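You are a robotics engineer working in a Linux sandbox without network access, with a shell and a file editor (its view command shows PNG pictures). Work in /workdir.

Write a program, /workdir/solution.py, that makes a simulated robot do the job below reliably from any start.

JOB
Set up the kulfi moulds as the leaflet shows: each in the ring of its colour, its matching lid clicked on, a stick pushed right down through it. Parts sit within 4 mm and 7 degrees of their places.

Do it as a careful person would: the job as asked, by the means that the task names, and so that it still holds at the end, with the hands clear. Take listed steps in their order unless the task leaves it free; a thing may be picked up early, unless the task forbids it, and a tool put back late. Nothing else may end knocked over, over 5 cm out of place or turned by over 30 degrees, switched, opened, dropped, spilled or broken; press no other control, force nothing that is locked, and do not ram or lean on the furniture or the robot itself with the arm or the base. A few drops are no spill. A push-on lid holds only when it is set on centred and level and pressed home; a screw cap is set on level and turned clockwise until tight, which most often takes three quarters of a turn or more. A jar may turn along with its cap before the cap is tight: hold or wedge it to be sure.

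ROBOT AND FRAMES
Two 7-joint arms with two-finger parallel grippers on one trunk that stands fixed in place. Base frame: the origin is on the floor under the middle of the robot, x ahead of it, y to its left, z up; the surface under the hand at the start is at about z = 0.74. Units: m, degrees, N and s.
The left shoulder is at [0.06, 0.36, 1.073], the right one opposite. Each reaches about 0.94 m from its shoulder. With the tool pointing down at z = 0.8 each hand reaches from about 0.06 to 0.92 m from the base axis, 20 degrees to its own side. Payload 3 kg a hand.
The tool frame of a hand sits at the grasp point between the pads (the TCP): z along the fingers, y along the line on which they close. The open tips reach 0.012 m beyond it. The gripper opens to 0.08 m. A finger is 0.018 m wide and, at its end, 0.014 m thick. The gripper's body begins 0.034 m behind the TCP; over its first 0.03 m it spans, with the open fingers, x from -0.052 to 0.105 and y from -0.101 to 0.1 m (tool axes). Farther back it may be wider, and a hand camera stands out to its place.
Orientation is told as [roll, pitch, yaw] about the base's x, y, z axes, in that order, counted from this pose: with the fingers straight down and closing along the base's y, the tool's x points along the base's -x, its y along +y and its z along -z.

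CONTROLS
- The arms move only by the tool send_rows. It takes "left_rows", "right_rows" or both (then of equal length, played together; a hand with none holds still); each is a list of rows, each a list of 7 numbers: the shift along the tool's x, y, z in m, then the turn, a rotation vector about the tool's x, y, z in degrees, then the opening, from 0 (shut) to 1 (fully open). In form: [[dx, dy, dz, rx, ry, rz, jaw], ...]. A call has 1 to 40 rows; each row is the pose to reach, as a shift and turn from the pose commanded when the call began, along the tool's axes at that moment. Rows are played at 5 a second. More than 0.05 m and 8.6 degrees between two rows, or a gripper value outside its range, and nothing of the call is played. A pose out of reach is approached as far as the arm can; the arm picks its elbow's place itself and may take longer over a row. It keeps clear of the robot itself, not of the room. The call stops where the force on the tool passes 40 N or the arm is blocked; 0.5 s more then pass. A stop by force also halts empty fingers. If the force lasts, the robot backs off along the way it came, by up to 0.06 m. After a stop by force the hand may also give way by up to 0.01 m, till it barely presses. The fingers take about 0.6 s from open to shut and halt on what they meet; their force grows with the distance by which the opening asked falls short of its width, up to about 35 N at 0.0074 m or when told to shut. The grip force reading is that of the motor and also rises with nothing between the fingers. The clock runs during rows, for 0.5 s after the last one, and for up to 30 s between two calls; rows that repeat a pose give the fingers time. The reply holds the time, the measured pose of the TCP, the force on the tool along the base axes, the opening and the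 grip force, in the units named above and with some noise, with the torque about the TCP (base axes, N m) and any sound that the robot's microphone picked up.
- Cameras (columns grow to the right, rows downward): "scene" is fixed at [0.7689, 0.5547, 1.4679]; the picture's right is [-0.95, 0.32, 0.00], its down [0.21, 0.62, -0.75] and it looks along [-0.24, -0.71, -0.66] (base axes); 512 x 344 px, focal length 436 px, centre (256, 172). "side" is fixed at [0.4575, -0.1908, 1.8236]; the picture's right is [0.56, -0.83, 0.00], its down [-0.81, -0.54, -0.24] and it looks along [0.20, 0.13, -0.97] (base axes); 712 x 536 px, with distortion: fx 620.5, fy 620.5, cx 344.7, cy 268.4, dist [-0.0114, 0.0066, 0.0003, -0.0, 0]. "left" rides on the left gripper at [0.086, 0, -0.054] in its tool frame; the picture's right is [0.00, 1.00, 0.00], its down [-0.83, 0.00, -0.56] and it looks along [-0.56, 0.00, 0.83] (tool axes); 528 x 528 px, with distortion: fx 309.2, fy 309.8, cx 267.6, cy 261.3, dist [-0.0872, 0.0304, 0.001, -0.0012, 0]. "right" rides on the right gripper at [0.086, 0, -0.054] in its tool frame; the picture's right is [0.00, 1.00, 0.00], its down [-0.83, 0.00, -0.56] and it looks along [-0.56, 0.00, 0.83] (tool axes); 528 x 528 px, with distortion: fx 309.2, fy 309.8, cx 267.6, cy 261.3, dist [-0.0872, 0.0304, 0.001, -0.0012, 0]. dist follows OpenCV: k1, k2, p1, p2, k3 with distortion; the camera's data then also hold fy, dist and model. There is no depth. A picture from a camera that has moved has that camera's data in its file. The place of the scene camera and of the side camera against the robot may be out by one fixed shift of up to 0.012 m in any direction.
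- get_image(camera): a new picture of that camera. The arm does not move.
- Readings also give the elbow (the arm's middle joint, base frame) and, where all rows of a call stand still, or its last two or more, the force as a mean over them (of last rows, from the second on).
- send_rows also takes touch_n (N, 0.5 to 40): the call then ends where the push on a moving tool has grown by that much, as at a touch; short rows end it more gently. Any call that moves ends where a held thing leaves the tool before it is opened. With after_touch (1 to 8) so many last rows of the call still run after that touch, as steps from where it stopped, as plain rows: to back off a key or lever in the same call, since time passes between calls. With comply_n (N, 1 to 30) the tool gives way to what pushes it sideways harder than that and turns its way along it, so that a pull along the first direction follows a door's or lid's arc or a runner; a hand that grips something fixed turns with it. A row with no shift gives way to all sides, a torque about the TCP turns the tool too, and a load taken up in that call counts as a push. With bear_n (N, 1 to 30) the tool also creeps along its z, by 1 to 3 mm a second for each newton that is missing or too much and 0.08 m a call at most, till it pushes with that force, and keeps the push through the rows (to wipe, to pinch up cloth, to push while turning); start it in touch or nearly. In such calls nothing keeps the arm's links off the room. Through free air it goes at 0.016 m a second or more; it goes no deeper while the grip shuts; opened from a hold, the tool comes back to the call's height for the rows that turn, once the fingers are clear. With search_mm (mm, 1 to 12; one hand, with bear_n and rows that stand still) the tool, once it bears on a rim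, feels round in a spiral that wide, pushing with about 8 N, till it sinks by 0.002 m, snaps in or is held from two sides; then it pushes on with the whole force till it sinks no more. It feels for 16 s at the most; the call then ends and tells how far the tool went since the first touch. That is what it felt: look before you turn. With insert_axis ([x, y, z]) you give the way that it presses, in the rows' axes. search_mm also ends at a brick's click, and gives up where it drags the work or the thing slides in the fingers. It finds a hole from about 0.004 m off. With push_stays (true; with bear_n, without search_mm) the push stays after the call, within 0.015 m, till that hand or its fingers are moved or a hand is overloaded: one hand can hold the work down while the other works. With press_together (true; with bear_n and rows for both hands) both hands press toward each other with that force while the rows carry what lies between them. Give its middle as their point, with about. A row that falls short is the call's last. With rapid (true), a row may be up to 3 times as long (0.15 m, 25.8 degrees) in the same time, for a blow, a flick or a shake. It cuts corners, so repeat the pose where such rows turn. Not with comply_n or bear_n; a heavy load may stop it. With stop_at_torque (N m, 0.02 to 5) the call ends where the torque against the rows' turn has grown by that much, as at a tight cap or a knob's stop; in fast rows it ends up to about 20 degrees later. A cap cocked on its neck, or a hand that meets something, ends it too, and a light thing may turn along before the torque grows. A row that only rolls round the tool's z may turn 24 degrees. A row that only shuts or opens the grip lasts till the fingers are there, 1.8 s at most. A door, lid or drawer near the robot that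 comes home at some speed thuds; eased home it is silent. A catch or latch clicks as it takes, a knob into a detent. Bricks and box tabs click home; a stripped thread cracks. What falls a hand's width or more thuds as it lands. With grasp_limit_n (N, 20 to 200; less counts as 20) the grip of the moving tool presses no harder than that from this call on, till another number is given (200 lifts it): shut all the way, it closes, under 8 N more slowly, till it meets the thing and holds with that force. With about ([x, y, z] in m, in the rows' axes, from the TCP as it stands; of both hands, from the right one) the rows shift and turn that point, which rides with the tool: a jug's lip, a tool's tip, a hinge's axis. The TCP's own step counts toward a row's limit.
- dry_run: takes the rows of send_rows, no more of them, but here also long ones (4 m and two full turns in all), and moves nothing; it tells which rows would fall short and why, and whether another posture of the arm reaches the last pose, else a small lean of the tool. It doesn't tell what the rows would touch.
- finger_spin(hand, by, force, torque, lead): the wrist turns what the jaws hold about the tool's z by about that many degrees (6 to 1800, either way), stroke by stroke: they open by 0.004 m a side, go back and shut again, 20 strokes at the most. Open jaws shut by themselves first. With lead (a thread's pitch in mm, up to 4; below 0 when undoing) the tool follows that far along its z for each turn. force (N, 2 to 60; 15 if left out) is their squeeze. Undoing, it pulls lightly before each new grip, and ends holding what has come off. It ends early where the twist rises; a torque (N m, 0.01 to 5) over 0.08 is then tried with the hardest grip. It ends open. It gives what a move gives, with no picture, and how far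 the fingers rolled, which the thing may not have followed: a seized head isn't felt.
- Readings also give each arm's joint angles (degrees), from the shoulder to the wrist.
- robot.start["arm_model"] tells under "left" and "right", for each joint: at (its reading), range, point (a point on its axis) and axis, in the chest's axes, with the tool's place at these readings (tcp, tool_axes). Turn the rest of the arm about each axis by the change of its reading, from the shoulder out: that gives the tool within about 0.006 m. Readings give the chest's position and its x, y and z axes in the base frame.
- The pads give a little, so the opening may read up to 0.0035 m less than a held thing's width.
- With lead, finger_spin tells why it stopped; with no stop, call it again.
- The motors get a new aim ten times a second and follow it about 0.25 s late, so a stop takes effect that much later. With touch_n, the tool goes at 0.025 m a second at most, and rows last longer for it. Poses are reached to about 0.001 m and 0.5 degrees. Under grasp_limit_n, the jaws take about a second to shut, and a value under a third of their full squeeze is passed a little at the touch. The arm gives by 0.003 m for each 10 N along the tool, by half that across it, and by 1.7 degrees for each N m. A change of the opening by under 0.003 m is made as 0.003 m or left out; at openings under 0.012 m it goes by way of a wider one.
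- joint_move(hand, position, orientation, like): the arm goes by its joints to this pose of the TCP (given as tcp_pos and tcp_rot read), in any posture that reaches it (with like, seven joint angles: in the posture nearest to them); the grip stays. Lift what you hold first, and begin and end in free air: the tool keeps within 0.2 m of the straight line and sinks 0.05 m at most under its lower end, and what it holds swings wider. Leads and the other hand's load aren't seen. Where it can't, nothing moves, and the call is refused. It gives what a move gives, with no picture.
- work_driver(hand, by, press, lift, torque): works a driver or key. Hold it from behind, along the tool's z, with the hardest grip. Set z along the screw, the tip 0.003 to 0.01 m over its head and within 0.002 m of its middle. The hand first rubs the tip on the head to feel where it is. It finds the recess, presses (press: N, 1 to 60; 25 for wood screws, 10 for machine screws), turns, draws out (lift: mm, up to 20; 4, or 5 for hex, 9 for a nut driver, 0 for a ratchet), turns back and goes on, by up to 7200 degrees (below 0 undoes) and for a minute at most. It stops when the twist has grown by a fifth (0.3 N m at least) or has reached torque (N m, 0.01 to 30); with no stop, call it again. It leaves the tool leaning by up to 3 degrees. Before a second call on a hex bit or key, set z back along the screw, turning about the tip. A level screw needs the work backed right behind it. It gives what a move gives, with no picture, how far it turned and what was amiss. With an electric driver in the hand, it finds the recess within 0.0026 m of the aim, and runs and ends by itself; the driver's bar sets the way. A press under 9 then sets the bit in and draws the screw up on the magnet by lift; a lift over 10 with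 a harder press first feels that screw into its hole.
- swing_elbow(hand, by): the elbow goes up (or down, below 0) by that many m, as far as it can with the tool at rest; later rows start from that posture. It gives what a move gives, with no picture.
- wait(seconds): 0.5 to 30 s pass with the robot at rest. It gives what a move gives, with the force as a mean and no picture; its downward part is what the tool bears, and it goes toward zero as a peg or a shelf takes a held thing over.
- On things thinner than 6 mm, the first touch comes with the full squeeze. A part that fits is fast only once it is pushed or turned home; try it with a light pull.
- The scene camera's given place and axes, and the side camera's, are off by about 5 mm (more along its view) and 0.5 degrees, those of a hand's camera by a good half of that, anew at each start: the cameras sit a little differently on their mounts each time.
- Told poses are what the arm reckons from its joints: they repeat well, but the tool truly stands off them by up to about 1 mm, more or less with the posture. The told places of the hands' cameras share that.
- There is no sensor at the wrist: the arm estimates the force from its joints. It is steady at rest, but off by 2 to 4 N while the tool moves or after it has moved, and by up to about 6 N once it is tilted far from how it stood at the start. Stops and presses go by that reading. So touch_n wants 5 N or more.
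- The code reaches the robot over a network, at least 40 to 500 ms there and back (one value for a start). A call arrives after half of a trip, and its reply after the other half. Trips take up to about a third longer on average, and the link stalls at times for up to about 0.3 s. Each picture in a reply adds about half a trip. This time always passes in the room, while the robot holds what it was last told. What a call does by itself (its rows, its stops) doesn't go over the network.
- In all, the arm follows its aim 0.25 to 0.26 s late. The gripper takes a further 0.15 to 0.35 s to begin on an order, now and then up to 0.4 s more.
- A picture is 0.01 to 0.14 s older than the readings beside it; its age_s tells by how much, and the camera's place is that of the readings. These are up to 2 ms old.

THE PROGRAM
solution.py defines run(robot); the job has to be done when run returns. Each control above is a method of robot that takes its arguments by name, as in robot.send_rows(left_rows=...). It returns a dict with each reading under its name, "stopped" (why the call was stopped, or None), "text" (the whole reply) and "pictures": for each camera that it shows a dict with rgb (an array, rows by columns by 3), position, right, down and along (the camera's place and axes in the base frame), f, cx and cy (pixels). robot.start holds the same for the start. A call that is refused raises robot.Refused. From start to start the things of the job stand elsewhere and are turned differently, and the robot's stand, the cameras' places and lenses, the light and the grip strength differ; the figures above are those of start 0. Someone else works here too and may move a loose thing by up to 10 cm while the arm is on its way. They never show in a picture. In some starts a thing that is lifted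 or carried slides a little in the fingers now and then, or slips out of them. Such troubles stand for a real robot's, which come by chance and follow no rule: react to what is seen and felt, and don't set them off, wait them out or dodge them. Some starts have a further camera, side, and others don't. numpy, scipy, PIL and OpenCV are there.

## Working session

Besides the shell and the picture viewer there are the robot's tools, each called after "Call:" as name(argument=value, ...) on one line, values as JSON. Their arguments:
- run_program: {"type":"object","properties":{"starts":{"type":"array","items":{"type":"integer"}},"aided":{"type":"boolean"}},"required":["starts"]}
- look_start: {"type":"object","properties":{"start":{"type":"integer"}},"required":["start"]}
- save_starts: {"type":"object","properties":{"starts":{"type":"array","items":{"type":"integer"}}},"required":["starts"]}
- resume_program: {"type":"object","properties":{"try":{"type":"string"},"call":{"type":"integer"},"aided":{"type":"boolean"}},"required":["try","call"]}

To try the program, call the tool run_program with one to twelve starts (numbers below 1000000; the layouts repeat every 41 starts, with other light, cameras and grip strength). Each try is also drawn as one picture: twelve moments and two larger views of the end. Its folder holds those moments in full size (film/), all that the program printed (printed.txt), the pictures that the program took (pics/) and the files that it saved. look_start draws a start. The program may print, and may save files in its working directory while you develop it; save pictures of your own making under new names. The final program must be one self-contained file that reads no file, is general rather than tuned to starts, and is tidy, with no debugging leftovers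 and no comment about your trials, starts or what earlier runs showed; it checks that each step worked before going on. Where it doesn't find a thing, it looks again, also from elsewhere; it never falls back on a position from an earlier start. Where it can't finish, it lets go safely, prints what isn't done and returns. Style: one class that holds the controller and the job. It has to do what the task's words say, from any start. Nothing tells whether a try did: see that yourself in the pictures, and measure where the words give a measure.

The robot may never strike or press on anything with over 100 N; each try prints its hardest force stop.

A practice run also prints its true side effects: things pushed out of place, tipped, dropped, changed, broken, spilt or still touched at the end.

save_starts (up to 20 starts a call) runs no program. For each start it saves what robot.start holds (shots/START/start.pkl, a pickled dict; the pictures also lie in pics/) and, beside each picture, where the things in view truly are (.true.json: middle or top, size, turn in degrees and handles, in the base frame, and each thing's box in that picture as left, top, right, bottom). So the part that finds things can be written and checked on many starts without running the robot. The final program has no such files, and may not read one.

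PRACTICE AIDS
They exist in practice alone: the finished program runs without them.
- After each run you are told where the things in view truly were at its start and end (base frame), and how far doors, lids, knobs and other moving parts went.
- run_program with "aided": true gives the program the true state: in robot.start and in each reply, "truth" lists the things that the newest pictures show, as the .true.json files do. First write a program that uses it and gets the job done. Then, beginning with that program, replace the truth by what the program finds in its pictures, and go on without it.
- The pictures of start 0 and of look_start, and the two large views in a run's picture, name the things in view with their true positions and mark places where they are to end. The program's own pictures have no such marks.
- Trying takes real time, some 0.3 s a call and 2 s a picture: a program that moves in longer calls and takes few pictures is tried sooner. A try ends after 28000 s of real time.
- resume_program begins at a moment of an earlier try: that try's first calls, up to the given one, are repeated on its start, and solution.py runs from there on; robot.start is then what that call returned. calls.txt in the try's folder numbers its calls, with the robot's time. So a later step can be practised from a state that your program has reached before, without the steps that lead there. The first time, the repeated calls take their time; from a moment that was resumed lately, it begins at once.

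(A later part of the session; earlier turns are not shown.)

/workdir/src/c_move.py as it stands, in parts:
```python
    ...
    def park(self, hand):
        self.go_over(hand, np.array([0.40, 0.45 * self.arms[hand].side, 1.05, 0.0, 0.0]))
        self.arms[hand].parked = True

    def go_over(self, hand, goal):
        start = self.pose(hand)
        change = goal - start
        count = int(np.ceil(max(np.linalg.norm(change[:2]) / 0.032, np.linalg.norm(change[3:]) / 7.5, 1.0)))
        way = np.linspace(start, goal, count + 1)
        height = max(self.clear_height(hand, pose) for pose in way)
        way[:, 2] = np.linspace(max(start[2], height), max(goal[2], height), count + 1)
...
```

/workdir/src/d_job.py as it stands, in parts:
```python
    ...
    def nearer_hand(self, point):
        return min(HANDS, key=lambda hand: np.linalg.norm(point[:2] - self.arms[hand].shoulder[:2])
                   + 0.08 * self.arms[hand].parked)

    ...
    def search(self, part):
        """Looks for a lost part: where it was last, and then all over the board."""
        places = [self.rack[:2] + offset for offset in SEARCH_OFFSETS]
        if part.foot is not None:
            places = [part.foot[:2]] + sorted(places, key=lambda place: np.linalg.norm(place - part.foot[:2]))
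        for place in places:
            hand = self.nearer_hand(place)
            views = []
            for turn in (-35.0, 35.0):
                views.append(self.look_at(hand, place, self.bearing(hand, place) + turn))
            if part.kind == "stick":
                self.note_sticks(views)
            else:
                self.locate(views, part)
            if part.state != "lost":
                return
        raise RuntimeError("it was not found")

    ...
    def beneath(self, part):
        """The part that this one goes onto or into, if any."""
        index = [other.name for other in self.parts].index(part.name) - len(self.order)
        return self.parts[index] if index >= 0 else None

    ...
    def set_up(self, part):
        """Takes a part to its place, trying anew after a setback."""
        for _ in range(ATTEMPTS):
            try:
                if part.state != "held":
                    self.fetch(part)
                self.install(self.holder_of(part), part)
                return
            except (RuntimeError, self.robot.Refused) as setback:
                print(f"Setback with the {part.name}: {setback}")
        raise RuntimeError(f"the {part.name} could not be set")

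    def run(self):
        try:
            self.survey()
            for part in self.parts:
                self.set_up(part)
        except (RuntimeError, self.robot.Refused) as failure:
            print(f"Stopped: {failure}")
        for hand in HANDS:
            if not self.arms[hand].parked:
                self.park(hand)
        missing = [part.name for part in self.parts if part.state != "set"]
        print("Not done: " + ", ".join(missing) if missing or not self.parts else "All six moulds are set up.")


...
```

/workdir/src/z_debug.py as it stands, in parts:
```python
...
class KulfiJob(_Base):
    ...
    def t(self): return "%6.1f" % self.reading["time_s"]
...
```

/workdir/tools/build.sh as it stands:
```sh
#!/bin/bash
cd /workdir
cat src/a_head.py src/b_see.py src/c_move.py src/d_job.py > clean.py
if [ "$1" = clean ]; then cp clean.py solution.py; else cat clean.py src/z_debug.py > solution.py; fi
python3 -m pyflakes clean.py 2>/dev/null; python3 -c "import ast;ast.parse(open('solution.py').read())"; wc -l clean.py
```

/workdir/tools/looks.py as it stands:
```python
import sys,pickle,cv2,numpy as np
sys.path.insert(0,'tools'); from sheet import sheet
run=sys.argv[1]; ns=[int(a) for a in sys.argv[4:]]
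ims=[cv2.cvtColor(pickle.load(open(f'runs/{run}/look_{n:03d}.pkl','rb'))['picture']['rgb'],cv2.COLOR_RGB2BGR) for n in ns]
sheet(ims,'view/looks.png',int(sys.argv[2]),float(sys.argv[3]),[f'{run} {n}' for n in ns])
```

View /workdir/view/looks.png

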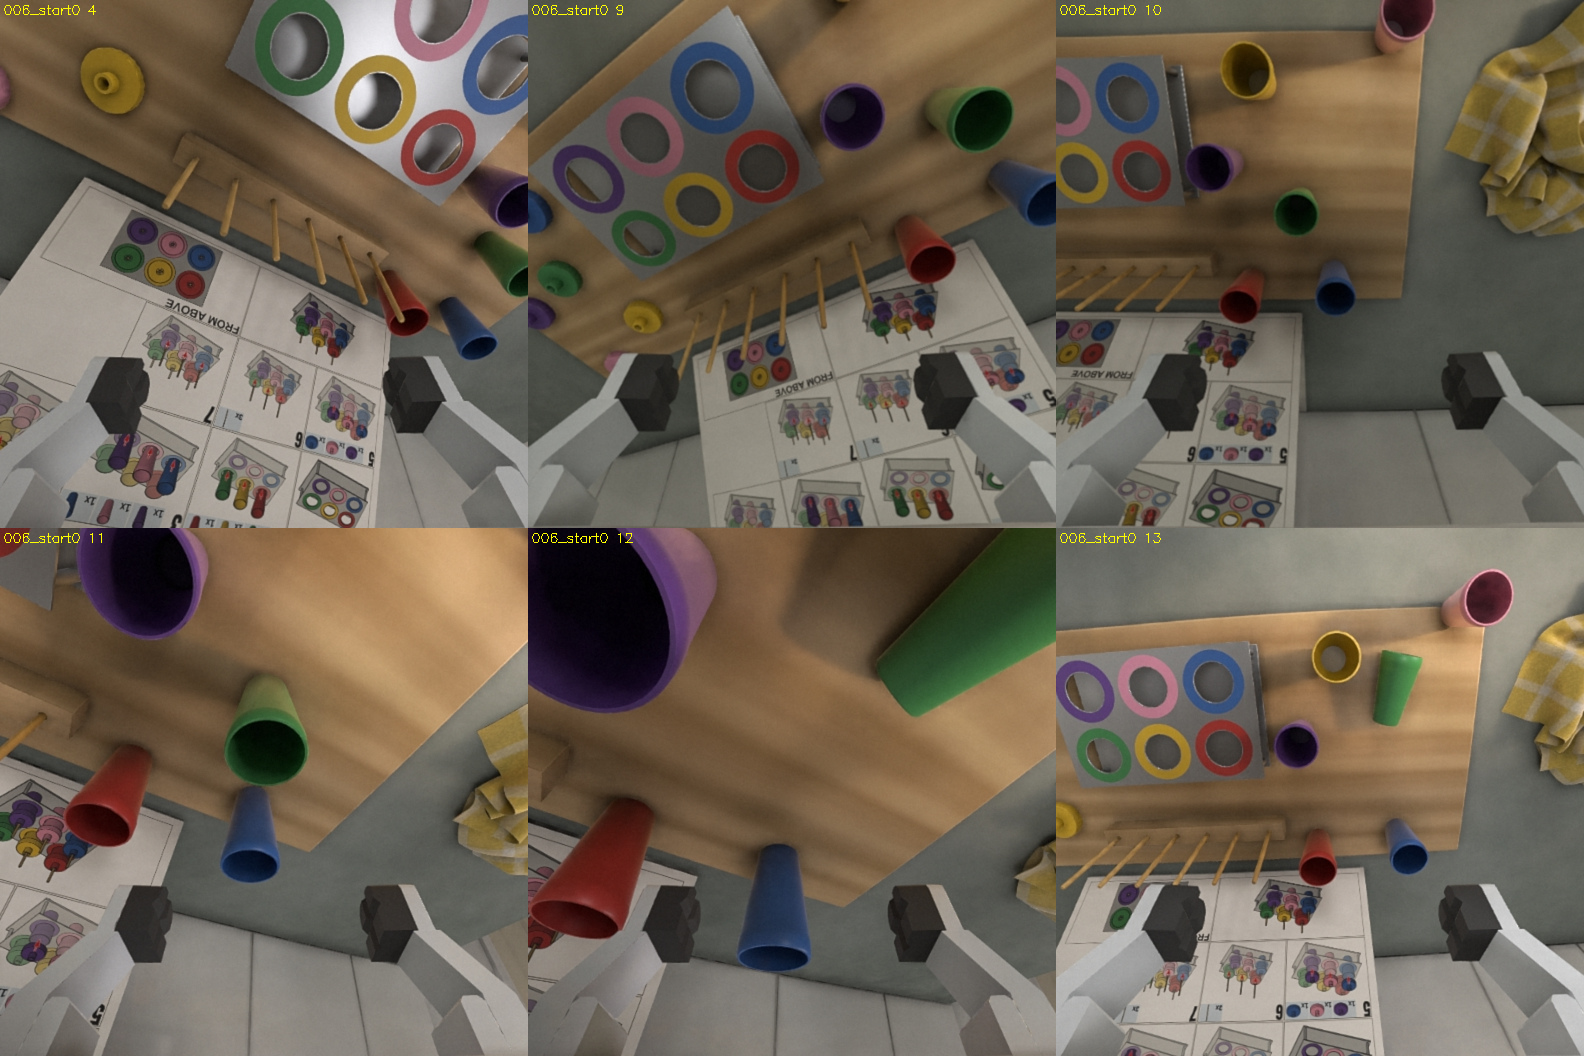

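```bash
cd /workdir; grep "send l" runs/006_start0/printed.txt | sed 's/F .* q/q/' | cut -c1-150; python3 tools/looks.py 006_start0 3 0.8 22 27 28; grep "send r" runs/006_start0/printed.txt | grep "0.44\|0.45" | sed 's/F .* q/q/'
```

```text
   3.3  send l 12 [0.3997, 0.4499, 1.0496] [0.1, 0.0] q [-4.0, -35.0, -10.0, 155.0, -7.0, 60.0, -9.0]    
  29.2  send l 19 [0.6288, -0.1118, 0.9504] [-127.1, -0.1] q [31.0, 42.0, 13.0, 75.0, -10.0, 64.0, -83.0]    
  30.6  send l 3 [0.6533, -0.1701, 0.9384] [-140.6, -0.1] q [36.0, 60.0, 14.0, 45.0, -13.0, 76.0, -95.0]    
  34.1  send l 12 [0.6605, -0.1558, 0.9797] [-60.7, 0.1] q [39.0, 57.0, 4.0, 43.0, -4.0, 79.0, -19.0]    
  37.6  send l 12 [0.6733, -0.1476, 0.9387] [19.2, -0.1] q [42.0, 61.0, -6.0, 43.0, 5.0, 77.0, 57.0]    
  40.5  send l 8 [0.7196, -0.0699, 0.9988] [-29.8, -0.2] q [33.0, 56.0, 0.0, 43.0, 0.0, 82.0, 3.0]    
  43.0  send l 7 [0.7419, 0.0949, 1.0485] [-0.2, -11.8] q [21.0, 50.0, -3.0, 44.0, 6.0, 97.0, 19.0]    
  50.6  send l 17 [0.3988, 0.4499, 1.0508] [0.0, 0.0] q [8.0, -37.0, -21.0, 154.0, -15.0, 61.0, -2.0]    
  94.1  send l 12 [0.7004, 0.2939, 1.0503] [-38.5, -12.0] q [20.0, 25.0, -16.0, 86.0, 0.0, 80.0, -33.0]    
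  97.4  send l 11 [0.703, 0.3435, 1.0496] [31.0, -11.9] q [20.0, 26.0, -26.0, 86.0, 17.0, 81.0, 23.0]    
 101.0  send l 12 [0.4, 0.4495, 1.0497] [0.1, 0.1] q [15.0, -39.0, -28.0, 154.0, -20.0, 62.0, 2.0]    
 159.6  send l 12 [0.6995, 0.2924, 1.0488] [-38.6, -11.9] q [30.0, 26.0, -27.0, 87.0, 5.0, 79.0, -36.0]    
 162.9  send l 11 [0.704, 0.3435, 1.0495] [31.1, -12.0] q [28.0, 29.0, -36.0, 85.0, 22.0, 83.0, 20.0]    
 166.5  send l 12 [0.4, 0.4503, 1.0499] [-0.2, -0.1] q [23.0, -42.0, -35.0, 153.0, -25.0, 65.0, 6.0]    
 226.0  send l 12 [0.7, 0.2938, 1.0496] [-38.5, -11.9] q [38.0, 29.0, -38.0, 86.0, 11.0, 80.0, -40.0]    
 229.3  send l 11 [0.7033, 0.3435, 1.0493] [31.2, -11.9] q [36.0, 32.0, -47.0, 86.0, 27.0, 84.0, 17.0]    
 232.9  send l 12 [0.3997, 0.4496, 1.0501] [0.2, 0.0] q [32.0, -47.0, -43.0, 153.0, -33.0, 69.0, 13.0]    
 290.5  send l 12 [0.699, 0.2922, 1.0499] [-39.0, -11.8] q [48.0, 34.0, -52.0, 86.0, 19.0, 82.0, -45.0]    
 293.8  send l 11 [0.7033, 0.3432, 1.0493] [31.3, -12.0] q [44.0, 39.0, -60.0, 85.0, 36.0, 88.0, 12.0]    
 297.4  send l 12 [0.3995, 0.4501, 1.0495] [0.0, 0.1] q [122.0, 45.0, -140.0, 153.0, 30.0, 67.0, -40.0]    
 355.0  send l 12 [0.7001, 0.2932, 1.0484] [-38.8, -12.2] q [144.0, -39.0, -120.0, 84.0, -36.0, 88.0, -12.0]    
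 358.4  send l 11 [0.7029, 0.3432, 1.0498] [31.5, -11.9] q [140.0, -34.0, -128.0, 86.0, -19.0, 82.0, 45.0]    
 362.1  send l 12 [0.4005, 0.451, 1.0488] [-0.1, 0.1] q [126.0, 42.0, -143.0, 153.0, 26.0, 65.0, -37.0]    
  24.6  send r 13 [0.4002, -0.4487, 1.0504] [-0.1, -0.2] q [2.0, -35.0, -16.0, 154.0, -10.0, 61.0, -6.0]    
  90.9  send r 16 [0.3993, -0.4489, 1.0507] [-0.2, -0.1] q [-3.0, -35.0, -11.0, 155.0, -8.0, 60.0, -8.0]    
 156.3  send r 16 [0.4009, -0.4503, 1.0506] [0.2, 0.0] q [-4.0, -34.0, -10.0, 154.0, -7.0, 60.0, -9.0]    
 222.8  send r 16 [0.3988, -0.4483, 1.0479] [-0.4, 0.3] q [-4.0, -35.0, -10.0, 155.0, -7.0, 59.0, -9.0]    
 287.3  send r 16 [0.3993, -0.4491, 1.0481] [-0.2, 0.3] q [-6.0, -35.0, -8.0, 155.0, -6.0, 59.0, -10.0]    
 351.9  send r 16 [0.3999, -0.4509, 1.0504] [0.2, -0.2] q [-7.0, -34.0, -8.0, 154.0, -5.0, 60.0, -11.0]    
 386.0  send r 13 [0.4008, -0.4488, 1.052] [-0.2, -0.3] q [-14.0, -34.0, -0.0, 154.0, -0.0, 60.0, -14.0]    
```

View /workdir/view/looks.png

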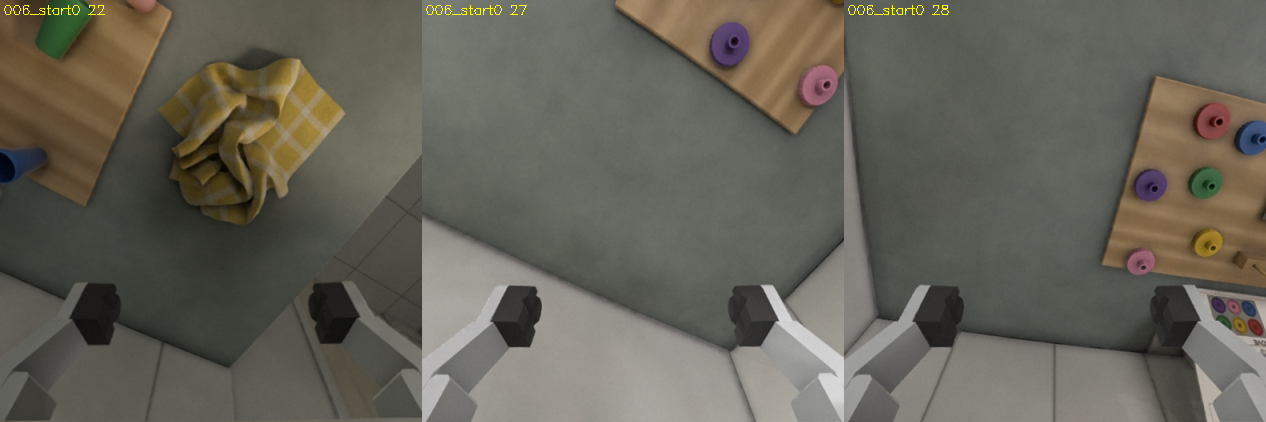

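```bash
cd /workdir; python3 - <<'E'
p='src/d_job.py'; s=open(p).read()
s=s.replace('''        raise RuntimeError(f"the {part.name} could not be set")
''','''                if "not found" in str(setback):
                    break
        if part.state == "held":
            raise RuntimeError(f"the {part.name} could not be set")
''')
s=s.replace('''                self.set_up(part)
''','''                if not self.beneath(part) or self.beneath(part).state == "set":
                    self.set_up(part)
''')
s=s.replace("        for place in places:\n            hand = self.nearer_hand(place)","        for place in places[:2]:\n            hand = self.nearer_hand(place)")
open(p,'w').write(s)
p='src/c_move.py'; s=open(p).read()
s=s.replace('''        self.arms[hand].parked = True
''','''        self.arms[hand].parked = True
        self.raise_elbow(hand)

    def raise_elbow(self, hand):
        """Brings back an elbow that has drifted sideways."""
        if abs(self.reading[hand + "_joint angles"][2]) > 25.0:
            self.reading = self.robot.swing_elbow(hand=hand, by=0.1)
''')
open(p,'w').write(s)
p='src/z_debug.py'; s=open(p).read()
s+='''    def raise_elbow(self, hand):
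        q = self.reading[hand + "_joint angles"]; super().raise_elbow(hand)
        if q != self.reading[hand + "_joint angles"]: print(self.t(), "ELBOW", q, self.reading[hand + "_joint angles"], self.reading["stopped"])
'''
open(p,'w').write(s)
E
tools/build.sh
```

```text
1164 clean.py
```

Call:
run_program(starts=[1,2,3,4], aided=true)

```text
start 1: the program ran to its end; ended at 552 s after 336 calls; force stops 0; side effects: none; picture: runs/007_start1/film.png
truly, at the start (base frame, m): red mould middle [0.746, 0.23, 0.786], turned -90.0 degrees; bamboo stick middle [0.765, 0.14, 0.812], turned -90.0 degrees; yellow mould middle [0.543, 0.234, 0.786], turned 28.0 degrees; bamboo stick middle [0.765, 0.1, 0.812], turned -90.0 degrees; green mould middle [0.7, 0.388, 0.786], turned 27.0 degrees; bamboo stick middle [0.765, 0.06, 0.812], turned -90.0 degrees; blue mould middle [0.82, 0.317, 0.786], turned -28.0 degrees; bamboo stick middle [0.765, 0.02, 0.812], turned -90.0 degrees; pink mould middle [0.542, 0.381, 0.786], turned 51.0 degrees; bamboo stick middle [0.765, -0.02, 0.812], turned -90.0 degrees; purple mould middle [0.671, 0.261, 0.786], turned -23.0 degrees; bamboo stick middle [0.765, -0.06, 0.812], turned -90.0 degrees; red mould lid middle [0.566, -0.24, 0.761], turned -90.0 degrees; yellow mould lid middle [0.772, -0.155, 0.761], turned -63.0 degrees; green mould lid middle [0.665, -0.17, 0.761], turned -126.0 degrees; blue mould lid middle [0.566, -0.15, 0.761], turned -90.0 degrees
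truly, at the end (base frame, m): red mould middle [0.65, 0.109, 0.792], turned -129.0 degrees; bamboo stick middle [0.766, 0.14, 0.811], turned -90.0 degrees; yellow mould middle [0.65, 0.041, 0.792], turned -11.0 degrees; bamboo stick middle [0.766, 0.1, 0.811], turned -90.0 degrees; green mould middle [0.65, -0.027, 0.792], turned 1.0 degrees; bamboo stick middle [0.766, 0.06, 0.811], turned -90.0 degrees; blue mould middle [0.582, 0.108, 0.792], turned -57.0 degrees; bamboo stick middle [0.766, 0.02, 0.811], turned -90.0 degrees; pink mould middle [0.581, 0.04, 0.792], turned 17.0 degrees; bamboo stick middle [0.766, -0.02, 0.811], turned -90.0 degrees; purple mould middle [0.582, -0.027, 0.792], turned -43.0 degrees; bamboo stick middle [0.766, -0.06, 0.811], turned -90.0 degrees; red mould lid middle [0.65, 0.109, 0.834], turned -70.0 degrees; yellow mould lid middle [0.65, 0.041, 0.834], turned -42.0 degrees; green mould lid middle [0.65, -0.027, 0.834], turned -131.0 degrees; blue mould lid middle [0.582, 0.108, 0.834], turned -90.0 degrees
] F [-1.9, 0.4, -1.4] w 0.0795 0.1 q [21.0, 51.0, -0.0, 42.0, 6.0, 97.0, 31.0]    
 509.2  look 91 left
Setback with the red ring's stick: it was not found
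 512.2  send l 9 [0.7802, 0.2062, 1.049] [-45.8, -12.0] F [-0.3, -0.4, 0.5] w 0.0795 0.1 q [13.0, 51.0, 2.0, 42.0, -7.0, 97.0, -32.0]    
 512.2  look 92 left
 515.4  send l 11 [0.7859, 0.2456, 1.0484] [24.9, -11.9] F [-0.3, 1.8, -0.1] w 0.0795 0.1 q [9.0, 50.0, -4.0, 44.0, 9.0, 96.0, 31.0]    
 515.4  look 93 left
 519.1  send l 13 [0.7167, 0.0297, 1.0499] [-60.1, -12.0] F [0.5, 1.1, -1.6] w 0.0795 0.1 q [26.0, 50.0, 6.0, 43.0, -10.0, 97.0, -30.0]    
 519.1  look 94 left
 522.4  send l 11 [0.7365, 0.0721, 1.0479] [10.3, -11.9] F [-1.8, -0.5, 0.7] w 0.0795 0.0 q [21.0, 50.0, 0.0, 44.0, 6.0, 96.0, 32.0]    
 522.4  look 95 left
Setback with the purple ring's stick: it was not found
 525.7  send l 11 [0.7171, 0.0302, 1.0495] [-60.2, -12.1] F [-1.2, 0.3, 0.1] w 0.0795 0.0 q [26.0, 51.0, 6.0, 42.0, -10.0, 97.0, -30.0]    
 525.7  look 96 left
 528.8  send l 11 [0.7377, 0.0713, 1.0489] [10.2, -12.1] F [-1.2, -0.1, -1.0] w 0.0795 0.0 q [21.0, 52.0, 1.0, 42.0, 6.0, 97.0, 32.0]    
 528.8  look 97 left
 531.6  send l 8 [0.7188, 0.2527, 1.0496] [-41.9, -12.0] F [-2.4, 0.3, -0.8] w 0.0795 0.1 q [12.0, 29.0, -0.0, 79.0, -6.0, 82.0, -30.0]    
 531.6  look 98 left
 534.8  send l 11 [0.7267, 0.3023, 1.0493] [27.6, -11.9] F [-1.4, 2.0, -0.8] w 0.0795 0.1 q [10.0, 30.0, -9.0, 78.0, 10.0, 83.0, 27.0]    
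 534.8  look 99 left
Setback with the pink ring's stick: it was not found
 538.5  send l 13 [0.717, 0.0287, 1.0501] [-59.9, -12.0] F [1.1, 0.7, -1.4] w 0.0795 0.1 q [27.0, 51.0, 4.0, 42.0, -10.0, 97.0, -30.0]    
 538.5  look 100 left
 541.8  send l 11 [0.7371, 0.073, 1.0486] [10.4, -11.8] F [-1.9, 0.9, 1.4] w 0.0795 0.0 q [21.0, 50.0, -1.0, 44.0, 7.0, 96.0, 32.0]    
 541.8  look 101 left
 544.7  send l 9 [0.7202, 0.2524, 1.0492] [-42.3, -12.1] F [-0.8, -0.1, -3.5] w 0.0795 0.0 q [10.0, 30.0, 1.0, 78.0, -7.0, 83.0, -30.0]    
 544.7  look 102 left
 547.9  send l 11 [0.7262, 0.3018, 1.0486] [27.9, -12.2] F [1.3, 0.3, -0.7] w 0.0795 0.0 q [9.0, 30.0, -7.0, 78.0, 10.0, 83.0, 28.0]    
 547.9  look 103 left
Setback with the blue ring's stick: it was not found
 551.6  send l 13 [0.3996, 0.4497, 1.0484] [-0.0, 0.3] F [0.4, 1.3, -1.5] w 0.0795 0.0 q [2.0, -36.0, -16.0, 155.0, -11.0, 60.0, -6.0]    
Not done: green ring's stick, yellow ring's stick, red ring's stick, purple ring's stick, pink ring's stick, blue ring's stick

start 2: the program ran to its end; ended at 461 s after 317 calls; force stops 0; side effects: kulfi stick is still touched; picture: runs/007_start2/film.png
truly, at the start (base frame, m): red mould middle [0.745, 0.059, 0.786], turned -139.0 degrees; bamboo stick middle [0.766, -0.01, 0.811], turned -90.0 degrees; yellow mould middle [0.584, 0.098, 0.786], turned -179.0 degrees; bamboo stick middle [0.766, -0.05, 0.811], turned -90.0 degrees; green mould middle [0.667, 0.225, 0.786], turned 30.0 degrees; bamboo stick middle [0.766, -0.09, 0.811], turned -90.0 degrees; blue mould middle [0.772, 0.147, 0.786], turned 65.0 degrees; bamboo stick middle [0.766, -0.13, 0.811], turned -90.0 degrees; pink mould middle [0.566, 0.17, 0.786], turned -90.0 degrees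; bamboo stick middle [0.766, -0.17, 0.811], turned -90.0 degrees; purple mould middle [0.656, 0.08, 0.786], turned -90.0 degrees; bamboo stick middle [0.766, -0.21, 0.811], turned -90.0 degrees; red mould lid middle [0.566, -0.39, 0.761], turned -90.0 degrees; yellow mould lid middle [0.724, -0.296, 0.761], turned -180.0 degrees; green mould lid middle [0.656, -0.272, 0.761], turned 170.0 degrees; blue mould lid middle [0.566, -0.3, 0.761], turned -90.0 degrees
truly, at the end (base frame, m): red mould middle [0.651, -0.042, 0.792], turned -138.0 degrees; bamboo stick middle [0.766, -0.01, 0.811], turned -90.0 degrees; yellow mould middle [0.64, 0.172, 0.768], turned 145.0 degrees; bamboo stick middle [0.766, -0.05, 0.811], turned -90.0 degrees; green mould middle [0.651, -0.177, 0.792], turned 1.0 degrees; bamboo stick middle [0.397, -0.449, 0.993], turned -135.0 degrees; blue mould middle [0.582, -0.042, 0.792], turned 45.0 degrees; bamboo stick middle [0.651, -0.042, 0.82], turned -101.0 degrees; pink mould middle [0.582, -0.11, 0.792], turned -120.0 degrees; bamboo stick middle [0.766, -0.17, 0.811], turned -90.0 degrees; purple mould middle [0.396, -0.449, 0.965], turned -122.0 degrees; bamboo stick middle [0.651, -0.177, 0.82], turned -124.0 degrees; red mould lid middle [0.651, -0.042, 0.834], turned -60.0 degrees; yellow mould lid middle [0.724, -0.296, 0.761], turned -180.0 degrees; green mould lid middle [0.651, -0.177, 0.834], turned 88.0 degrees; blue mould lid middle [0.582, -0.042, 0.834], turned -80.0 degrees
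0, -5.0, 34.0, 3.0] foot [0.5866, -0.1749, 0.7631]   
 447.4  send r 7 [0.5836, -0.1776, 0.877] [20.1, 0.7] F [-0.3, 1.0, -2.1] w 0.0044 26.3 q [10.0, 18.0, 9.0, 127.0, -5.0, 35.0, 2.0] foot [0.5837, -0.1775, 0.763]   
 452.3  send r 22 [0.5835, -0.1774, 0.9728] [20.1, 0.7] F [0.3, -0.1, -2.3] w 0.0044 26.1 q [10.0, 8.0, 10.0, 124.0, -2.0, 47.0, 0.0] foot [0.5836, -0.1773, 0.8588]   
Setback with the purple ring's stick: it did not go home
 453.3  send r 2 [0.5836, -0.1775, 0.9785] [20.1, 0.7] F [0.3, 0.8, -1.4] w 0.0044 26.3 q [10.0, 7.0, 10.0, 124.0, -2.0, 48.0, 0.0] foot [0.5837, -0.1774, 0.8645]   
 454.3  send r 2 [0.5827, -0.1778, 1.0061] [20.0, 0.8] F [0.9, -0.2, -1.4] w 0.0044 25.8 q [10.0, 5.0, 10.0, 123.0, -1.0, 52.0, 0.0] foot [0.583, -0.1776, 0.8921]   
 454.3  look 86 right
GRIP purple ring's stick support 0.14 dfoot [0.0, 0.0, 0.0] dpitch 0.0 lean 0.0 err [0.8, 0.9, 5.6] true tilt 1
Setback with the purple ring's stick: its place in the fingers could not be made out
 455.6  send r 2 [0.5828, -0.1777, 1.0047] [20.1, 0.7] F [0.6, 0.7, -0.6] w 0.0044 26.5 q [10.0, 5.0, 10.0, 123.0, -1.0, 52.0, 0.0] foot [0.5829, -0.1776, 0.8907]   
 455.6  look 87 right
GRIP purple ring's stick support 0.15 dfoot [0.0, 0.0, 0.0] dpitch 0.0 lean 0.0 err [1.0, 0.5, 5.5] true tilt 1
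Setback with the purple ring's stick: its place in the fingers could not be made out
 456.6  send r 2 [0.5826, -0.178, 1.0057] [20.1, 1.1] F [0.1, 1.2, -1.0] w 0.0044 26.2 q [10.0, 5.0, 10.0, 123.0, -1.0, 51.0, -0.0] foot [0.5832, -0.1769, 0.8917]   
 456.6  look 88 right
GRIP purple ring's stick support 0.16 dfoot [0.0, 0.0, 0.0] dpitch 0.0 lean 0.0 err [0.9, 0.9, 5.5] true tilt 0
Setback with the purple ring's stick: its place in the fingers could not be made out
 457.7  send r 2 [0.5842, -0.1773, 1.0059] [20.1, 0.7] F [0.0, 0.6, -2.2] w 0.0044 26.4 q [10.0, 5.0, 10.0, 123.0, -1.0, 52.0, 0.0] foot [0.5843, -0.1772, 0.8919]   
 457.7  look 89 right
GRIP purple ring's stick support 0.14 dfoot [0.0, 0.0, 0.0] dpitch 0.0 lean 0.0 err [0.2, 1.2, 5.3] true tilt 1
Setback with the purple ring's stick: its place in the fingers could not be made out
Stopped: the purple ring's stick could not be set
 460.8  send r 12 [0.3979, -0.449, 1.0495] [-0.1, 0.1] F [0.9, -0.2, -2.5] w 0.0044 26.3 q [-7.0, -35.0, -7.0, 155.0, -5.0, 60.0, -11.0] foot [0.3969, -0.4484, 0.9355]   
Not done: yellow ring's mould, yellow ring's lid, yellow ring's stick, purple ring's stick, pink ring's stick, blue ring's stick

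start 3: the program ran to its end; ended at 437 s after 286 calls; force stops 0; side effects: kulfi stick is still touched; picture: runs/007_start3/film.png
truly, at the start (base frame, m): red mould middle [0.714, 0.092, 0.786], turned 176.0 degrees; bamboo stick middle [0.765, 0.04, 0.812], turned -90.0 degrees; yellow mould middle [0.53, 0.125, 0.786], turned 46.0 degrees; bamboo stick middle [0.765, 0.0, 0.812], turned -90.0 degrees; green mould middle [0.674, 0.251, 0.786], turned -50.0 degrees; bamboo stick middle [0.765, -0.04, 0.812], turned -90.0 degrees; blue mould middle [0.82, 0.238, 0.786], turned 119.0 degrees; bamboo stick middle [0.765, -0.08, 0.812], turned -90.0 degrees; pink mould middle [0.571, 0.261, 0.786], turned -10.0 degrees; bamboo stick middle [0.765, -0.12, 0.812], turned -90.0 degrees; purple mould middle [0.645, 0.1, 0.786], turned 29.0 degrees; bamboo stick middle [0.765, -0.16, 0.812], turned -90.0 degrees; red mould lid middle [0.589, -0.369, 0.761], turned 88.0 degrees; yellow mould lid middle [0.742, -0.202, 0.761], turned 95.0 degrees; green mould lid middle [0.665, -0.225, 0.761], turned 18.0 degrees; blue mould lid middle [0.562, -0.223, 0.761], turned 141.0 degrees
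truly, at the end (base frame, m): red mould middle [0.651, 0.008, 0.792], turned 126.0 degrees; bamboo stick middle [0.766, 0.04, 0.811], turned -90.0 degrees; yellow mould middle [0.65, -0.06, 0.792], turned 26.0 degrees; bamboo stick middle [0.766, 0.0, 0.811], turned -90.0 degrees; green mould middle [0.401, -0.439, 0.875], turned -101.0 degrees; bamboo stick middle [0.766, -0.04, 0.811], turned -90.0 degrees; blue mould middle [0.684, 0.088, 0.767], turned 140.0 degrees; bamboo stick middle [0.766, -0.08, 0.811], turned -90.0 degrees; pink mould middle [0.582, -0.06, 0.792], turned -44.0 degrees; bamboo stick middle [0.766, -0.12, 0.811], turned -90.0 degrees; purple mould middle [0.583, -0.127, 0.792], turned 28.0 degrees; bamboo stick middle [0.399, -0.446, 0.977], turned -143.0 degrees; red mould lid middle [0.651, 0.008, 0.834], turned 138.0 degrees; yellow mould lid middle [0.65, -0.06, 0.834], turned 124.0 degrees; green mould lid middle [0.4, -0.442, 0.916], turned -64.0 degrees; blue mould lid middle [0.562, -0.223, 0.761], turned 141.0 degrees
.3] w 0.0036 33.4 q [28.0, 18.0, -8.0, 111.0, 3.0, 45.0, -0.0] foot [0.6462, -0.1297, 0.863]   
 429.4  send r 2 [0.6524, -0.1284, 1.0032] [20.0, 8.0] F [-0.7, 1.0, -2.4] w 0.0036 33.2 q [28.0, 15.0, -8.0, 111.0, 3.0, 46.0, -0.0] foot [0.6511, -0.1283, 0.8916]   
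 429.4  look 83 right
GRIP green ring's stick support 0.85 dfoot [2.6, 0.3, -3.7] dpitch 1.4 lean 0.7 err [-4.0, -2.2, 26.3] true tilt 1
ENTRY green ring's stick [0.6511, -0.1278, 0.8462] moved [0.0, 0.0, 0.0] support 0.11 err [-2.0, -1.8, -37.4] true tilt 1
Setback with the green ring's stick: the green ring's lid is not where it was
 430.8  send r 2 [0.6528, -0.1282, 1.0] [20.0, 9.8] F [-1.6, 1.8, -2.2] w 0.0036 33.3 q [28.0, 15.0, -8.0, 113.0, 2.0, 43.0, -0.0] foot [0.6518, -0.1279, 0.8915]   
 430.8  look 84 right
GRIP green ring's stick support 0.77 dfoot [3.8, 0.3, -2.4] dpitch 1.9 lean 0.8 err [-4.4, -1.9, 27.6] true tilt 1
ENTRY green ring's stick [0.6511, -0.1278, 0.8462] moved [0.0, 0.0, 0.0] support 0.10 err [-2.0, -1.8, -33.4] true tilt 1
Setback with the green ring's stick: the green ring's lid is not where it was
 432.1  send r 2 [0.6532, -0.1273, 0.9979] [20.1, 11.5] F [-1.6, -0.2, -1.1] w 0.0036 32.7 q [29.0, 14.0, -8.0, 114.0, 2.0, 40.0, -0.0] foot [0.6512, -0.1272, 0.891]   
 432.1  look 85 right
GRIP green ring's stick support 0.79 dfoot [3.4, 0.2, -1.8] dpitch 1.8 lean 0.8 err [-5.1, -1.8, 28.4] true tilt 1
ENTRY green ring's stick [0.6511, -0.1278, 0.8462] moved [0.0, 0.0, 0.0] support 0.09 err [-3.0, -1.8, -31.4] true tilt 1
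Setback with the green ring's stick: the green ring's lid is not where it was
 433.4  send r 2 [0.6535, -0.1284, 0.9973] [20.1, 13.1] F [-1.0, 1.2, -2.3] w 0.0036 32.5 q [28.0, 14.0, -7.0, 116.0, 3.0, 37.0, -1.0] foot [0.6505, -0.1277, 0.8915]   
 433.4  look 86 right
GRIP green ring's stick support 0.75 dfoot [4.0, 0.1, -3.8] dpitch 2.2 lean 2.1 err [-6.3, -2.9, 32.0] true tilt 1
ENTRY green ring's stick [0.6511, -0.1278, 0.8462] moved [0.0, 0.0, 0.0] support 0.10 err [-3.0, -1.8, -31.4] true tilt 1
Setback with the green ring's stick: the green ring's lid is not where it was
Stopped: the green ring's stick could not be set
 437.2  send r 14 [0.3996, -0.4499, 1.0489] [-0.2, -0.1] F [0.2, -1.7, -1.9] w 0.0036 32.6 q [9.0, -37.0, -23.0, 154.0, -16.0, 61.0, -2.0] foot [0.3689, -0.4487, 0.9503]   
Not done: blue ring's mould, blue ring's lid, green ring's stick, yellow ring's stick, red ring's stick, purple ring's stick, pink ring's stick, blue ring's stick

start 4: the program ran to its end; ended at 474 s after 309 calls; force stops 5, the hardest at 56 N; side effects: none; picture: runs/007_start4/film.png
truly, at the start (base frame, m): red mould middle [0.77, 0.186, 0.786], turned -11.0 degrees; bamboo stick middle [0.815, 0.09, 0.812], turned -90.0 degrees; yellow mould middle [0.642, 0.154, 0.786], turned -163.0 degrees; bamboo stick middle [0.815, 0.05, 0.812], turned -90.0 degrees; green mould middle [0.719, 0.339, 0.786], turned -139.0 degrees; bamboo stick middle [0.815, 0.01, 0.812], turned -90.0 degrees; blue mould middle [0.804, 0.327, 0.786], turned -48.0 degrees; bamboo stick middle [0.815, -0.03, 0.812], turned -90.0 degrees; pink mould middle [0.602, 0.327, 0.786], turned 114.0 degrees; bamboo stick middle [0.815, -0.07, 0.812], turned -90.0 degrees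; purple mould middle [0.681, 0.235, 0.786], turned -116.0 degrees; bamboo stick middle [0.815, -0.11, 0.812], turned -90.0 degrees; red mould lid middle [0.596, -0.255, 0.761], turned -142.0 degrees; yellow mould lid middle [0.838, -0.164, 0.761], turned -112.0 degrees; green mould lid middle [0.725, -0.201, 0.761], turned -5.0 degrees; blue mould lid middle [0.61, -0.174, 0.761], turned -162.0 degrees
truly, at the end (base frame, m): red mould middle [0.701, 0.058, 0.792], turned -30.0 degrees; bamboo stick middle [0.631, 0.058, 0.82], turned -102.0 degrees; yellow mould middle [0.701, -0.009, 0.792], turned -143.0 degrees; bamboo stick middle [0.632, -0.079, 0.82], turned -76.0 degrees; green mould middle [0.678, 0.31, 0.768], turned -71.0 degrees; bamboo stick middle [0.701, 0.058, 0.82], turned -104.0 degrees; blue mould middle [0.631, 0.059, 0.792], turned -79.0 degrees; bamboo stick middle [0.816, -0.03, 0.811], turned -90.0 degrees; pink mould middle [0.632, -0.01, 0.792], turned 83.0 degrees; bamboo stick middle [0.816, -0.07, 0.811], turned -90.0 degrees; purple mould middle [0.632, -0.079, 0.792], turned -135.0 degrees; bamboo stick middle [0.816, -0.108, 0.812], turned -90.0 degrees; red mould lid middle [0.701, 0.058, 0.834], turned -125.0 degrees; yellow mould lid middle [0.838, -0.164, 0.761], turned -112.0 degrees; green mould lid middle [0.725, -0.201, 0.761], turned -5.0 degrees; blue mould lid middle [0.631, 0.059, 0.834], turned -162.0 degrees
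452.6  send l 7 [0.6316, 0.059, 1.0155] [-29.9, 13.6] F [-0.4, -0.7, 1.7] w 0.0049 31.5 q [30.0, 14.0, -3.0, 113.0, 2.0, 40.0, -3.0] foot [0.6316, 0.0594, 0.9002]   
 453.6  send l 2 [0.6323, 0.0586, 1.0062] [-30.3, 13.9] F [-1.0, 0.5, 2.3] w 0.0046 31.0 q [30.0, 14.0, -3.0, 114.0, 2.0, 38.0, -4.0] foot [0.6326, 0.0584, 0.8909]   
 453.6  look 83 left
GRIP blue ring's stick support 0.76 dfoot [0.7, -1.0, -1.2] dpitch 0.4 lean 0.0 err [1.8, -1.1, 0.7] true tilt 0
ENTRY blue ring's stick [0.6333, 0.057, 0.8466] moved [1.3, -1.8, 0.2] support 0.91 err [1.3, -0.8, -0.1] true tilt 0
 455.2  send l 4 [0.6334, 0.0582, 0.9689] [-29.8, 14.4] F [-1.2, 0.9, 2.5] w 0.0046 31.0 q [30.0, 18.0, -2.0, 115.0, 2.0, 33.0, -4.0] foot [0.6334, 0.0573, 0.8546]   
 455.2  look 84 left
GRIP blue ring's stick support 0.80 dfoot [-0.0, 0.1, -0.1] dpitch -0.0 lean 0.0 err [2.1, -0.5, 1.3] true tilt 1
 457.2  send l 7 [0.6336, 0.0584, 0.9556] [-29.8, 14.4] F [-1.4, 0.1, 1.9] w 0.0046 30.9 q [32.0, 19.0, -5.0, 116.0, 4.0, 31.0, -5.0] foot [0.6336, 0.0575, 0.8414] 6.0 STOP stopped in row 6 (left hand): the force on the tool changed by as much as was asked; the commanded pose now li 
 460.6  send l 14 [0.634, 0.0574, 0.9158] [-29.7, 14.6] F [-0.4, 0.8, 12.5] w 0.0046 30.5 q [32.0, 23.0, -4.0, 116.0, 4.0, 26.0, -5.0] foot [0.6345, 0.0565, 0.8016]   
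 463.8  send l 13 [0.6346, 0.057, 0.8728] [-29.8, 14.6] F [-0.8, 1.6, 13.3] w 0.0046 31.1 q [31.0, 28.0, -3.0, 116.0, 5.0, 21.0, -6.0] foot [0.635, 0.0559, 0.7586]   
 465.0  send l 3 [0.6349, 0.0569, 0.8728] [-29.8, 14.6] F [-2.6, 2.6, 19.0] w 0.0046 30.4 q [31.0, 28.0, -3.0, 116.0, 5.0, 21.0, -6.0] foot [0.6353, 0.0558, 0.7586]   
 466.4  send l 4 [0.6337, 0.058, 0.8731] [-29.8, 14.5] F [-0.2, 0.1, 6.4] w 0.0046 30.7 q [31.0, 28.0, -3.0, 116.0, 5.0, 21.0, -6.0] foot [0.6338, 0.0569, 0.7589]   
 468.0  send l 3 [0.6337, 0.058, 0.8719] [-29.8, 14.5] F [-0.8, 1.4, 4.0] w 0.0197 0.1 q [31.0, 28.0, -3.0, 116.0, 5.0, 21.0, -6.0]    
 470.0  send l 7 [0.6339, 0.0579, 0.9412] [-29.8, 14.5] F [-0.2, 1.5, 1.8] w 0.0197 0.1 q [31.0, 20.0, -4.0, 116.0, 3.0, 29.0, -4.0]    
 470.0  look 85 left
SITS blue ring's stick True support 0.62 [0.2, 0.3, -0.0] lean 0.2 err [1.5, -0.2, 0.5] true tilt 0
 474.0  send l 16 [0.3997, 0.4497, 1.0505] [-0.2, 0.1] F [-0.5, 0.4, 1.9] w 0.0197 0.1 q [7.0, -37.0, -21.0, 154.0, -14.0, 61.0, -3.0]    
Not done: green ring's mould, green ring's lid, yellow ring's lid, green ring's stick, yellow ring's stick, pink ring's stick
```

```bash
cd /workdir; for s in 1 2 3 4; do echo == $s; grep -v " send \| look " runs/007_start$s/printed.txt | grep -v "^SURVEY.*loose.*tilt 0$" | cut -c1-170 | grep -n "CALIB\|SURVEY.*lost\|CHANGED\|Setback\|ELBOW\|False" | head -40; grep "HEARD\|STOP" runs/007_start$s/printed.txt | grep -v "changed by as much" | grep -v "HEARD snap" | cut -c1-330; done
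```

```text
== 1
1:CALIB right [1.59, 1.2, -0.73] [-0.23, -0.08, -0.03] rack [0.6154, 0.0401, -0.2387]
2:CALIB left [-3.64, -1.66, -1.31] [-0.01, 0.02, -0.11] rack [0.6172, 0.0414, -0.0053]
3:SURVEY yellow ring's mould lost None 
4:SURVEY pink ring's mould lost None 
7:SURVEY green ring's stick lost None 
8:SURVEY yellow ring's stick lost None 
9:SURVEY red ring's stick lost None 
10:SURVEY purple ring's stick lost None 
11:SURVEY pink ring's stick lost None 
12:SURVEY blue ring's stick lost None 
22:  CHANGED pink ring's mould lost -> loose None [0.5428, 0.3832, 0.7492] err [0.8, 2.2, 0.7] true tilt 0
99:SIGHT green ring's stick False lost [0.8557, 0.1327, 0.749] err [89.7, -7.3, 0.5] true tilt 0
100:  CHANGED green ring's stick loose -> lost [0.8557, 0.1327, 0.749] [0.8557, 0.1327, 0.749] err [89.7, -7.3, 0.5] true tilt 0
102:SIGHT green ring's stick False lost [0.8652, 0.1515, 0.749] err [99.2, 11.5, 0.5] true tilt 0
103:  CHANGED green ring's stick loose -> lost [0.8652, 0.1515, 0.749] [0.8652, 0.1515, 0.749] err [99.2, 11.5, 0.5] true tilt 0
104:Setback with the green ring's stick: no hand can take it to its place
105:Setback with the green ring's stick: no hand can take it to its place
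106:Setback with the green ring's stick: no hand can take it to its place
107:Setback with the green ring's stick: no hand can take it to its place
108:Setback with the green ring's stick: no hand can take it to its place
109:Setback with the yellow ring's stick: no hand can take it to its place
110:Setback with the yellow ring's stick: no hand can take it to its place
111:Setback with the yellow ring's stick: no hand can take it to its place
112:Setback with the yellow ring's stick: no hand can take it to its place
113:Setback with the yellow ring's stick: no hand can take it to its place
115:SIGHT red ring's stick False lost [0.8611, 0.1612, 0.749] err [95.1, 21.3, 0.5] true tilt 0
116:  CHANGED red ring's stick loose -> lost [0.8611, 0.1612, 0.749] [0.8611, 0.1612, 0.749] err [95.1, 21.3, 0.5] true tilt 0
117:Setback with the red ring's stick: it was not found
118:Setback with the purple ring's stick: it was not found
119:Setback with the pink ring's stick: it was not found
120:Setback with the blue ring's stick: it was not found
== 2
1:CALIB right [-1.31, 1.69, -6.8] [0.16, 0.23, 0.15] rack [0.6162, -0.1092, -0.1364]
2:CALIB left [-0.04, 0.07, 5.69] [-0.11, 0.28, 0.01] rack [0.6155, -0.1106, -0.0384]
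3:SURVEY green ring's lid lost None 
15:SIGHT yellow ring's mould False lost [0.5836, 0.0975, 0.749] err [-56.4, -74.5, 18.5] true tilt 84
16:  CHANGED yellow ring's mould loose -> lost [0.5836, 0.0975, 0.749] [0.5836, 0.0975, 0.749] err [-56.4, -74.5, 18.5] true tilt 84
17:Setback with the yellow ring's mould: it was not found
104:Setback with the purple ring's stick: it did not go home
106:Setback with the purple ring's stick: its place in the fingers could not be made out
108:Setback with the purple ring's stick: its place in the fingers could not be made out
110:Setback with the purple ring's stick: its place in the fingers could not be made out
112:Setback with the purple ring's stick: its place in the fingers could not be made out
== 3
1:CALIB right [-0.77, -2.5, 0.45] [0.04, 0.28, 0.05] rack [0.6162, -0.0602, -0.0992]
2:CALIB left [1.29, -0.54, -4.15] [-0.38, 0.06, -0.16] rack [0.6165, -0.0596, 0.1116]
3:SURVEY yellow ring's mould lost None 
6:SURVEY green ring's stick lost None 
7:SURVEY yellow ring's stick lost None 
8:SURVEY red ring's stick lost None 
9:SURVEY purple ring's stick lost None 
10:SURVEY pink ring's stick lost None 
11:SURVEY blue ring's stick lost None 
35:  CHANGED blue ring's lid loose -> lost [0.562, -0.2227, 0.7489] [0.562, -0.2227, 0.7489] err [0.0, 0.3, 0.6] true tilt 0
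37:  CHANGED pink ring's lid loose -> lost [0.7863, -0.3672, 0.7491] [0.7863, -0.3672, 0.7491] (no truth)
45:  CHANGED blue ring's mould loose -> lost [0.8213, 0.2393, 0.749] [0.8213, 0.2393, 0.749] err [1.3, 1.3, 0.5] true tilt 0
53:Setback with the blue ring's mould: it slipped out of the fingers
54:Setback with the blue ring's mould: it was not found
57:  CHANGED blue ring's lid lost -> loose [0.562, -0.2227, 0.7489] [0.5615, -0.2223, 0.749] err [-0.5, 0.7, 0.7] true tilt 0
65:  CHANGED pink ring's lid lost -> loose [0.7863, -0.3672, 0.7491] [0.7861, -0.3676, 0.7491] (no truth)
93:SIGHT green ring's stick False lost [0.6488, -0.0897, 0.749] err [-117.2, -9.8, 0.5] true tilt 0
94:  CHANGED green ring's stick loose -> lost [0.6488, -0.0897, 0.749] [0.6488, -0.0897, 0.749] err [-117.2, -9.8, 0.5] true tilt 0
104:Setback with the green ring's stick: it could not be lined up
107:Setback with the green ring's stick: the green ring's lid is not where it was
110:Setback with the green ring's stick: the green ring's lid is not where it was
113:Setback with the green ring's stick: the green ring's lid is not where it was
116:Setback with the green ring's stick: the green ring's lid is not where it was
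 204.9  send l 12 [0.6778, 0.1013, 0.9158] [-28.0, 0.1] F [1.0, -1.1, 0.4] w 0.0184 0.0 q [24.0, 31.0, -2.0, 99.0, 1.0, 50.0, -6.0]   STOP stopped in row 7 (left hand): the held thing left the tool; the commanded pose is now the measured one HEARD thud
== 4
1:CALIB right [-2.35, -1.23, -0.19] [0.04, -0.25, 0.07] rack [0.6659, -0.0102, 0.0355]
2:CALIB left [-1.89, 1.36, 4.12] [-0.04, 0.0, 0.01] rack [0.6668, -0.0103, 0.0312]
3:SURVEY purple ring's mould lost None 
7:SURVEY yellow ring's stick lost None 
8:SURVEY red ring's stick lost None 
9:SURVEY purple ring's stick lost None 
10:SURVEY pink ring's stick lost None 
11:SURVEY blue ring's stick lost None 
14:  CHANGED purple ring's mould lost -> loose None [0.6817, 0.2342, 0.7488] err [0.7, -0.8, 0.3] true tilt 0
16:Setback with the green ring's mould: the arm was stopped on its way
17:Setback with the green ring's mould: it slipped out of the fingers
18:Setback with the green ring's mould: it was not found
21:  CHANGED blue ring's lid loose -> lost [0.6102, -0.1743, 0.7489] [0.6102, -0.1743, 0.7489] err [0.2, -0.3, 0.6] true tilt 0
23:  CHANGED yellow ring's lid loose -> lost [0.8388, -0.1648, 0.7493] [0.8388, -0.1648, 0.7493] err [0.8, -0.8, 1.0] true tilt 0
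58:Setback with the yellow ring's lid: the arm was stopped on its way
61:Setback with the yellow ring's lid: the arm was stopped on its way
64:Setback with the yellow ring's lid: the arm was stopped on its way
67:Setback with the yellow ring's lid: the arm was stopped on its way
70:Setback with the yellow ring's lid: the arm was stopped on its way
73:  CHANGED blue ring's lid lost -> loose [0.6102, -0.1743, 0.7489] [0.6104, -0.1731, 0.749] err [0.4, 0.9, 0.7] true tilt 0
114:Setback with the pink ring's stick: no hand can take it to its place
115:Setback with the pink ring's stick: no hand can take it to its place
116:Setback with the pink ring's stick: no hand can take it to its place
117:Setback with the pink ring's stick: no hand can take it to its place
118:Setback with the pink ring's stick: no hand can take it to its place
  56.3  send l 5 [0.7199, 0.3387, 0.9014] [-0.1, -0.0] F [-1.8, -0.9, 1.8] w 0.0252 0.0 q [14.0, 31.0, -14.0, 101.0, 10.0, 48.0, -4.0] foot [0.72, 0.3385, 0.8341]  STOP stopped in row 4 (left hand): the held thing left the tool; the commanded pose is now the measured one 
 213.8  send r 5 [0.8453, -0.1583, 0.8377] [20.2, 15.7] F [0.4, 0.9, 4.4] w 0.036 0.0 q [9.0, 58.0, 8.0, 68.0, -2.0, 39.0, -6.0]   STOP stopped in row 5 (right hand): the force on the tool passed its limit at 44 N (the readings are from after the 
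 218.1  send r 5 [0.8449, -0.1597, 0.8376] [20.6, 16.5] F [-1.4, -0.5, 6.4] w 0.036 0.1 q [8.0, 58.0, 8.0, 69.0, -2.0, 38.0, -7.0]   STOP stopped in row 5 (right hand): the force on the tool passed its limit at 44 N (the readings are from after the 
 221.8  send r 5 [0.8391, -0.1628, 0.8395] [19.9, 13.7] F [-0.5, 0.8, 1.8] w 0.036 0.1 q [10.0, 57.0, 5.0, 69.0, -4.0, 41.0, -4.0]   STOP stopped in row 4 (right hand): the force on the tool passed its limit at 40 N (the readings are from after the 
 225.8  send r 5 [0.8447, -0.1619, 0.8364] [20.1, 15.7] F [-0.1, 0.6, 2.9] w 0.036 0.1 q [8.0, 58.0, 8.0, 68.0, -2.0, 39.0, -7.0]   STOP stopped in row 5 (right hand): the force on the tool passed its limit at 45 N (the readings are from after the 
 230.0  send r 5 [0.8447, -0.1609, 0.8367] [20.5, 16.5] F [-0.2, -0.6, 5.7] w 0.036 0.1 q [8.0, 58.0, 8.0, 69.0, -2.0, 38.0, -7.0]   STOP stopped in row 5 (right hand): the force on the tool passed its limit at 56 N (the readings are from after the 
```

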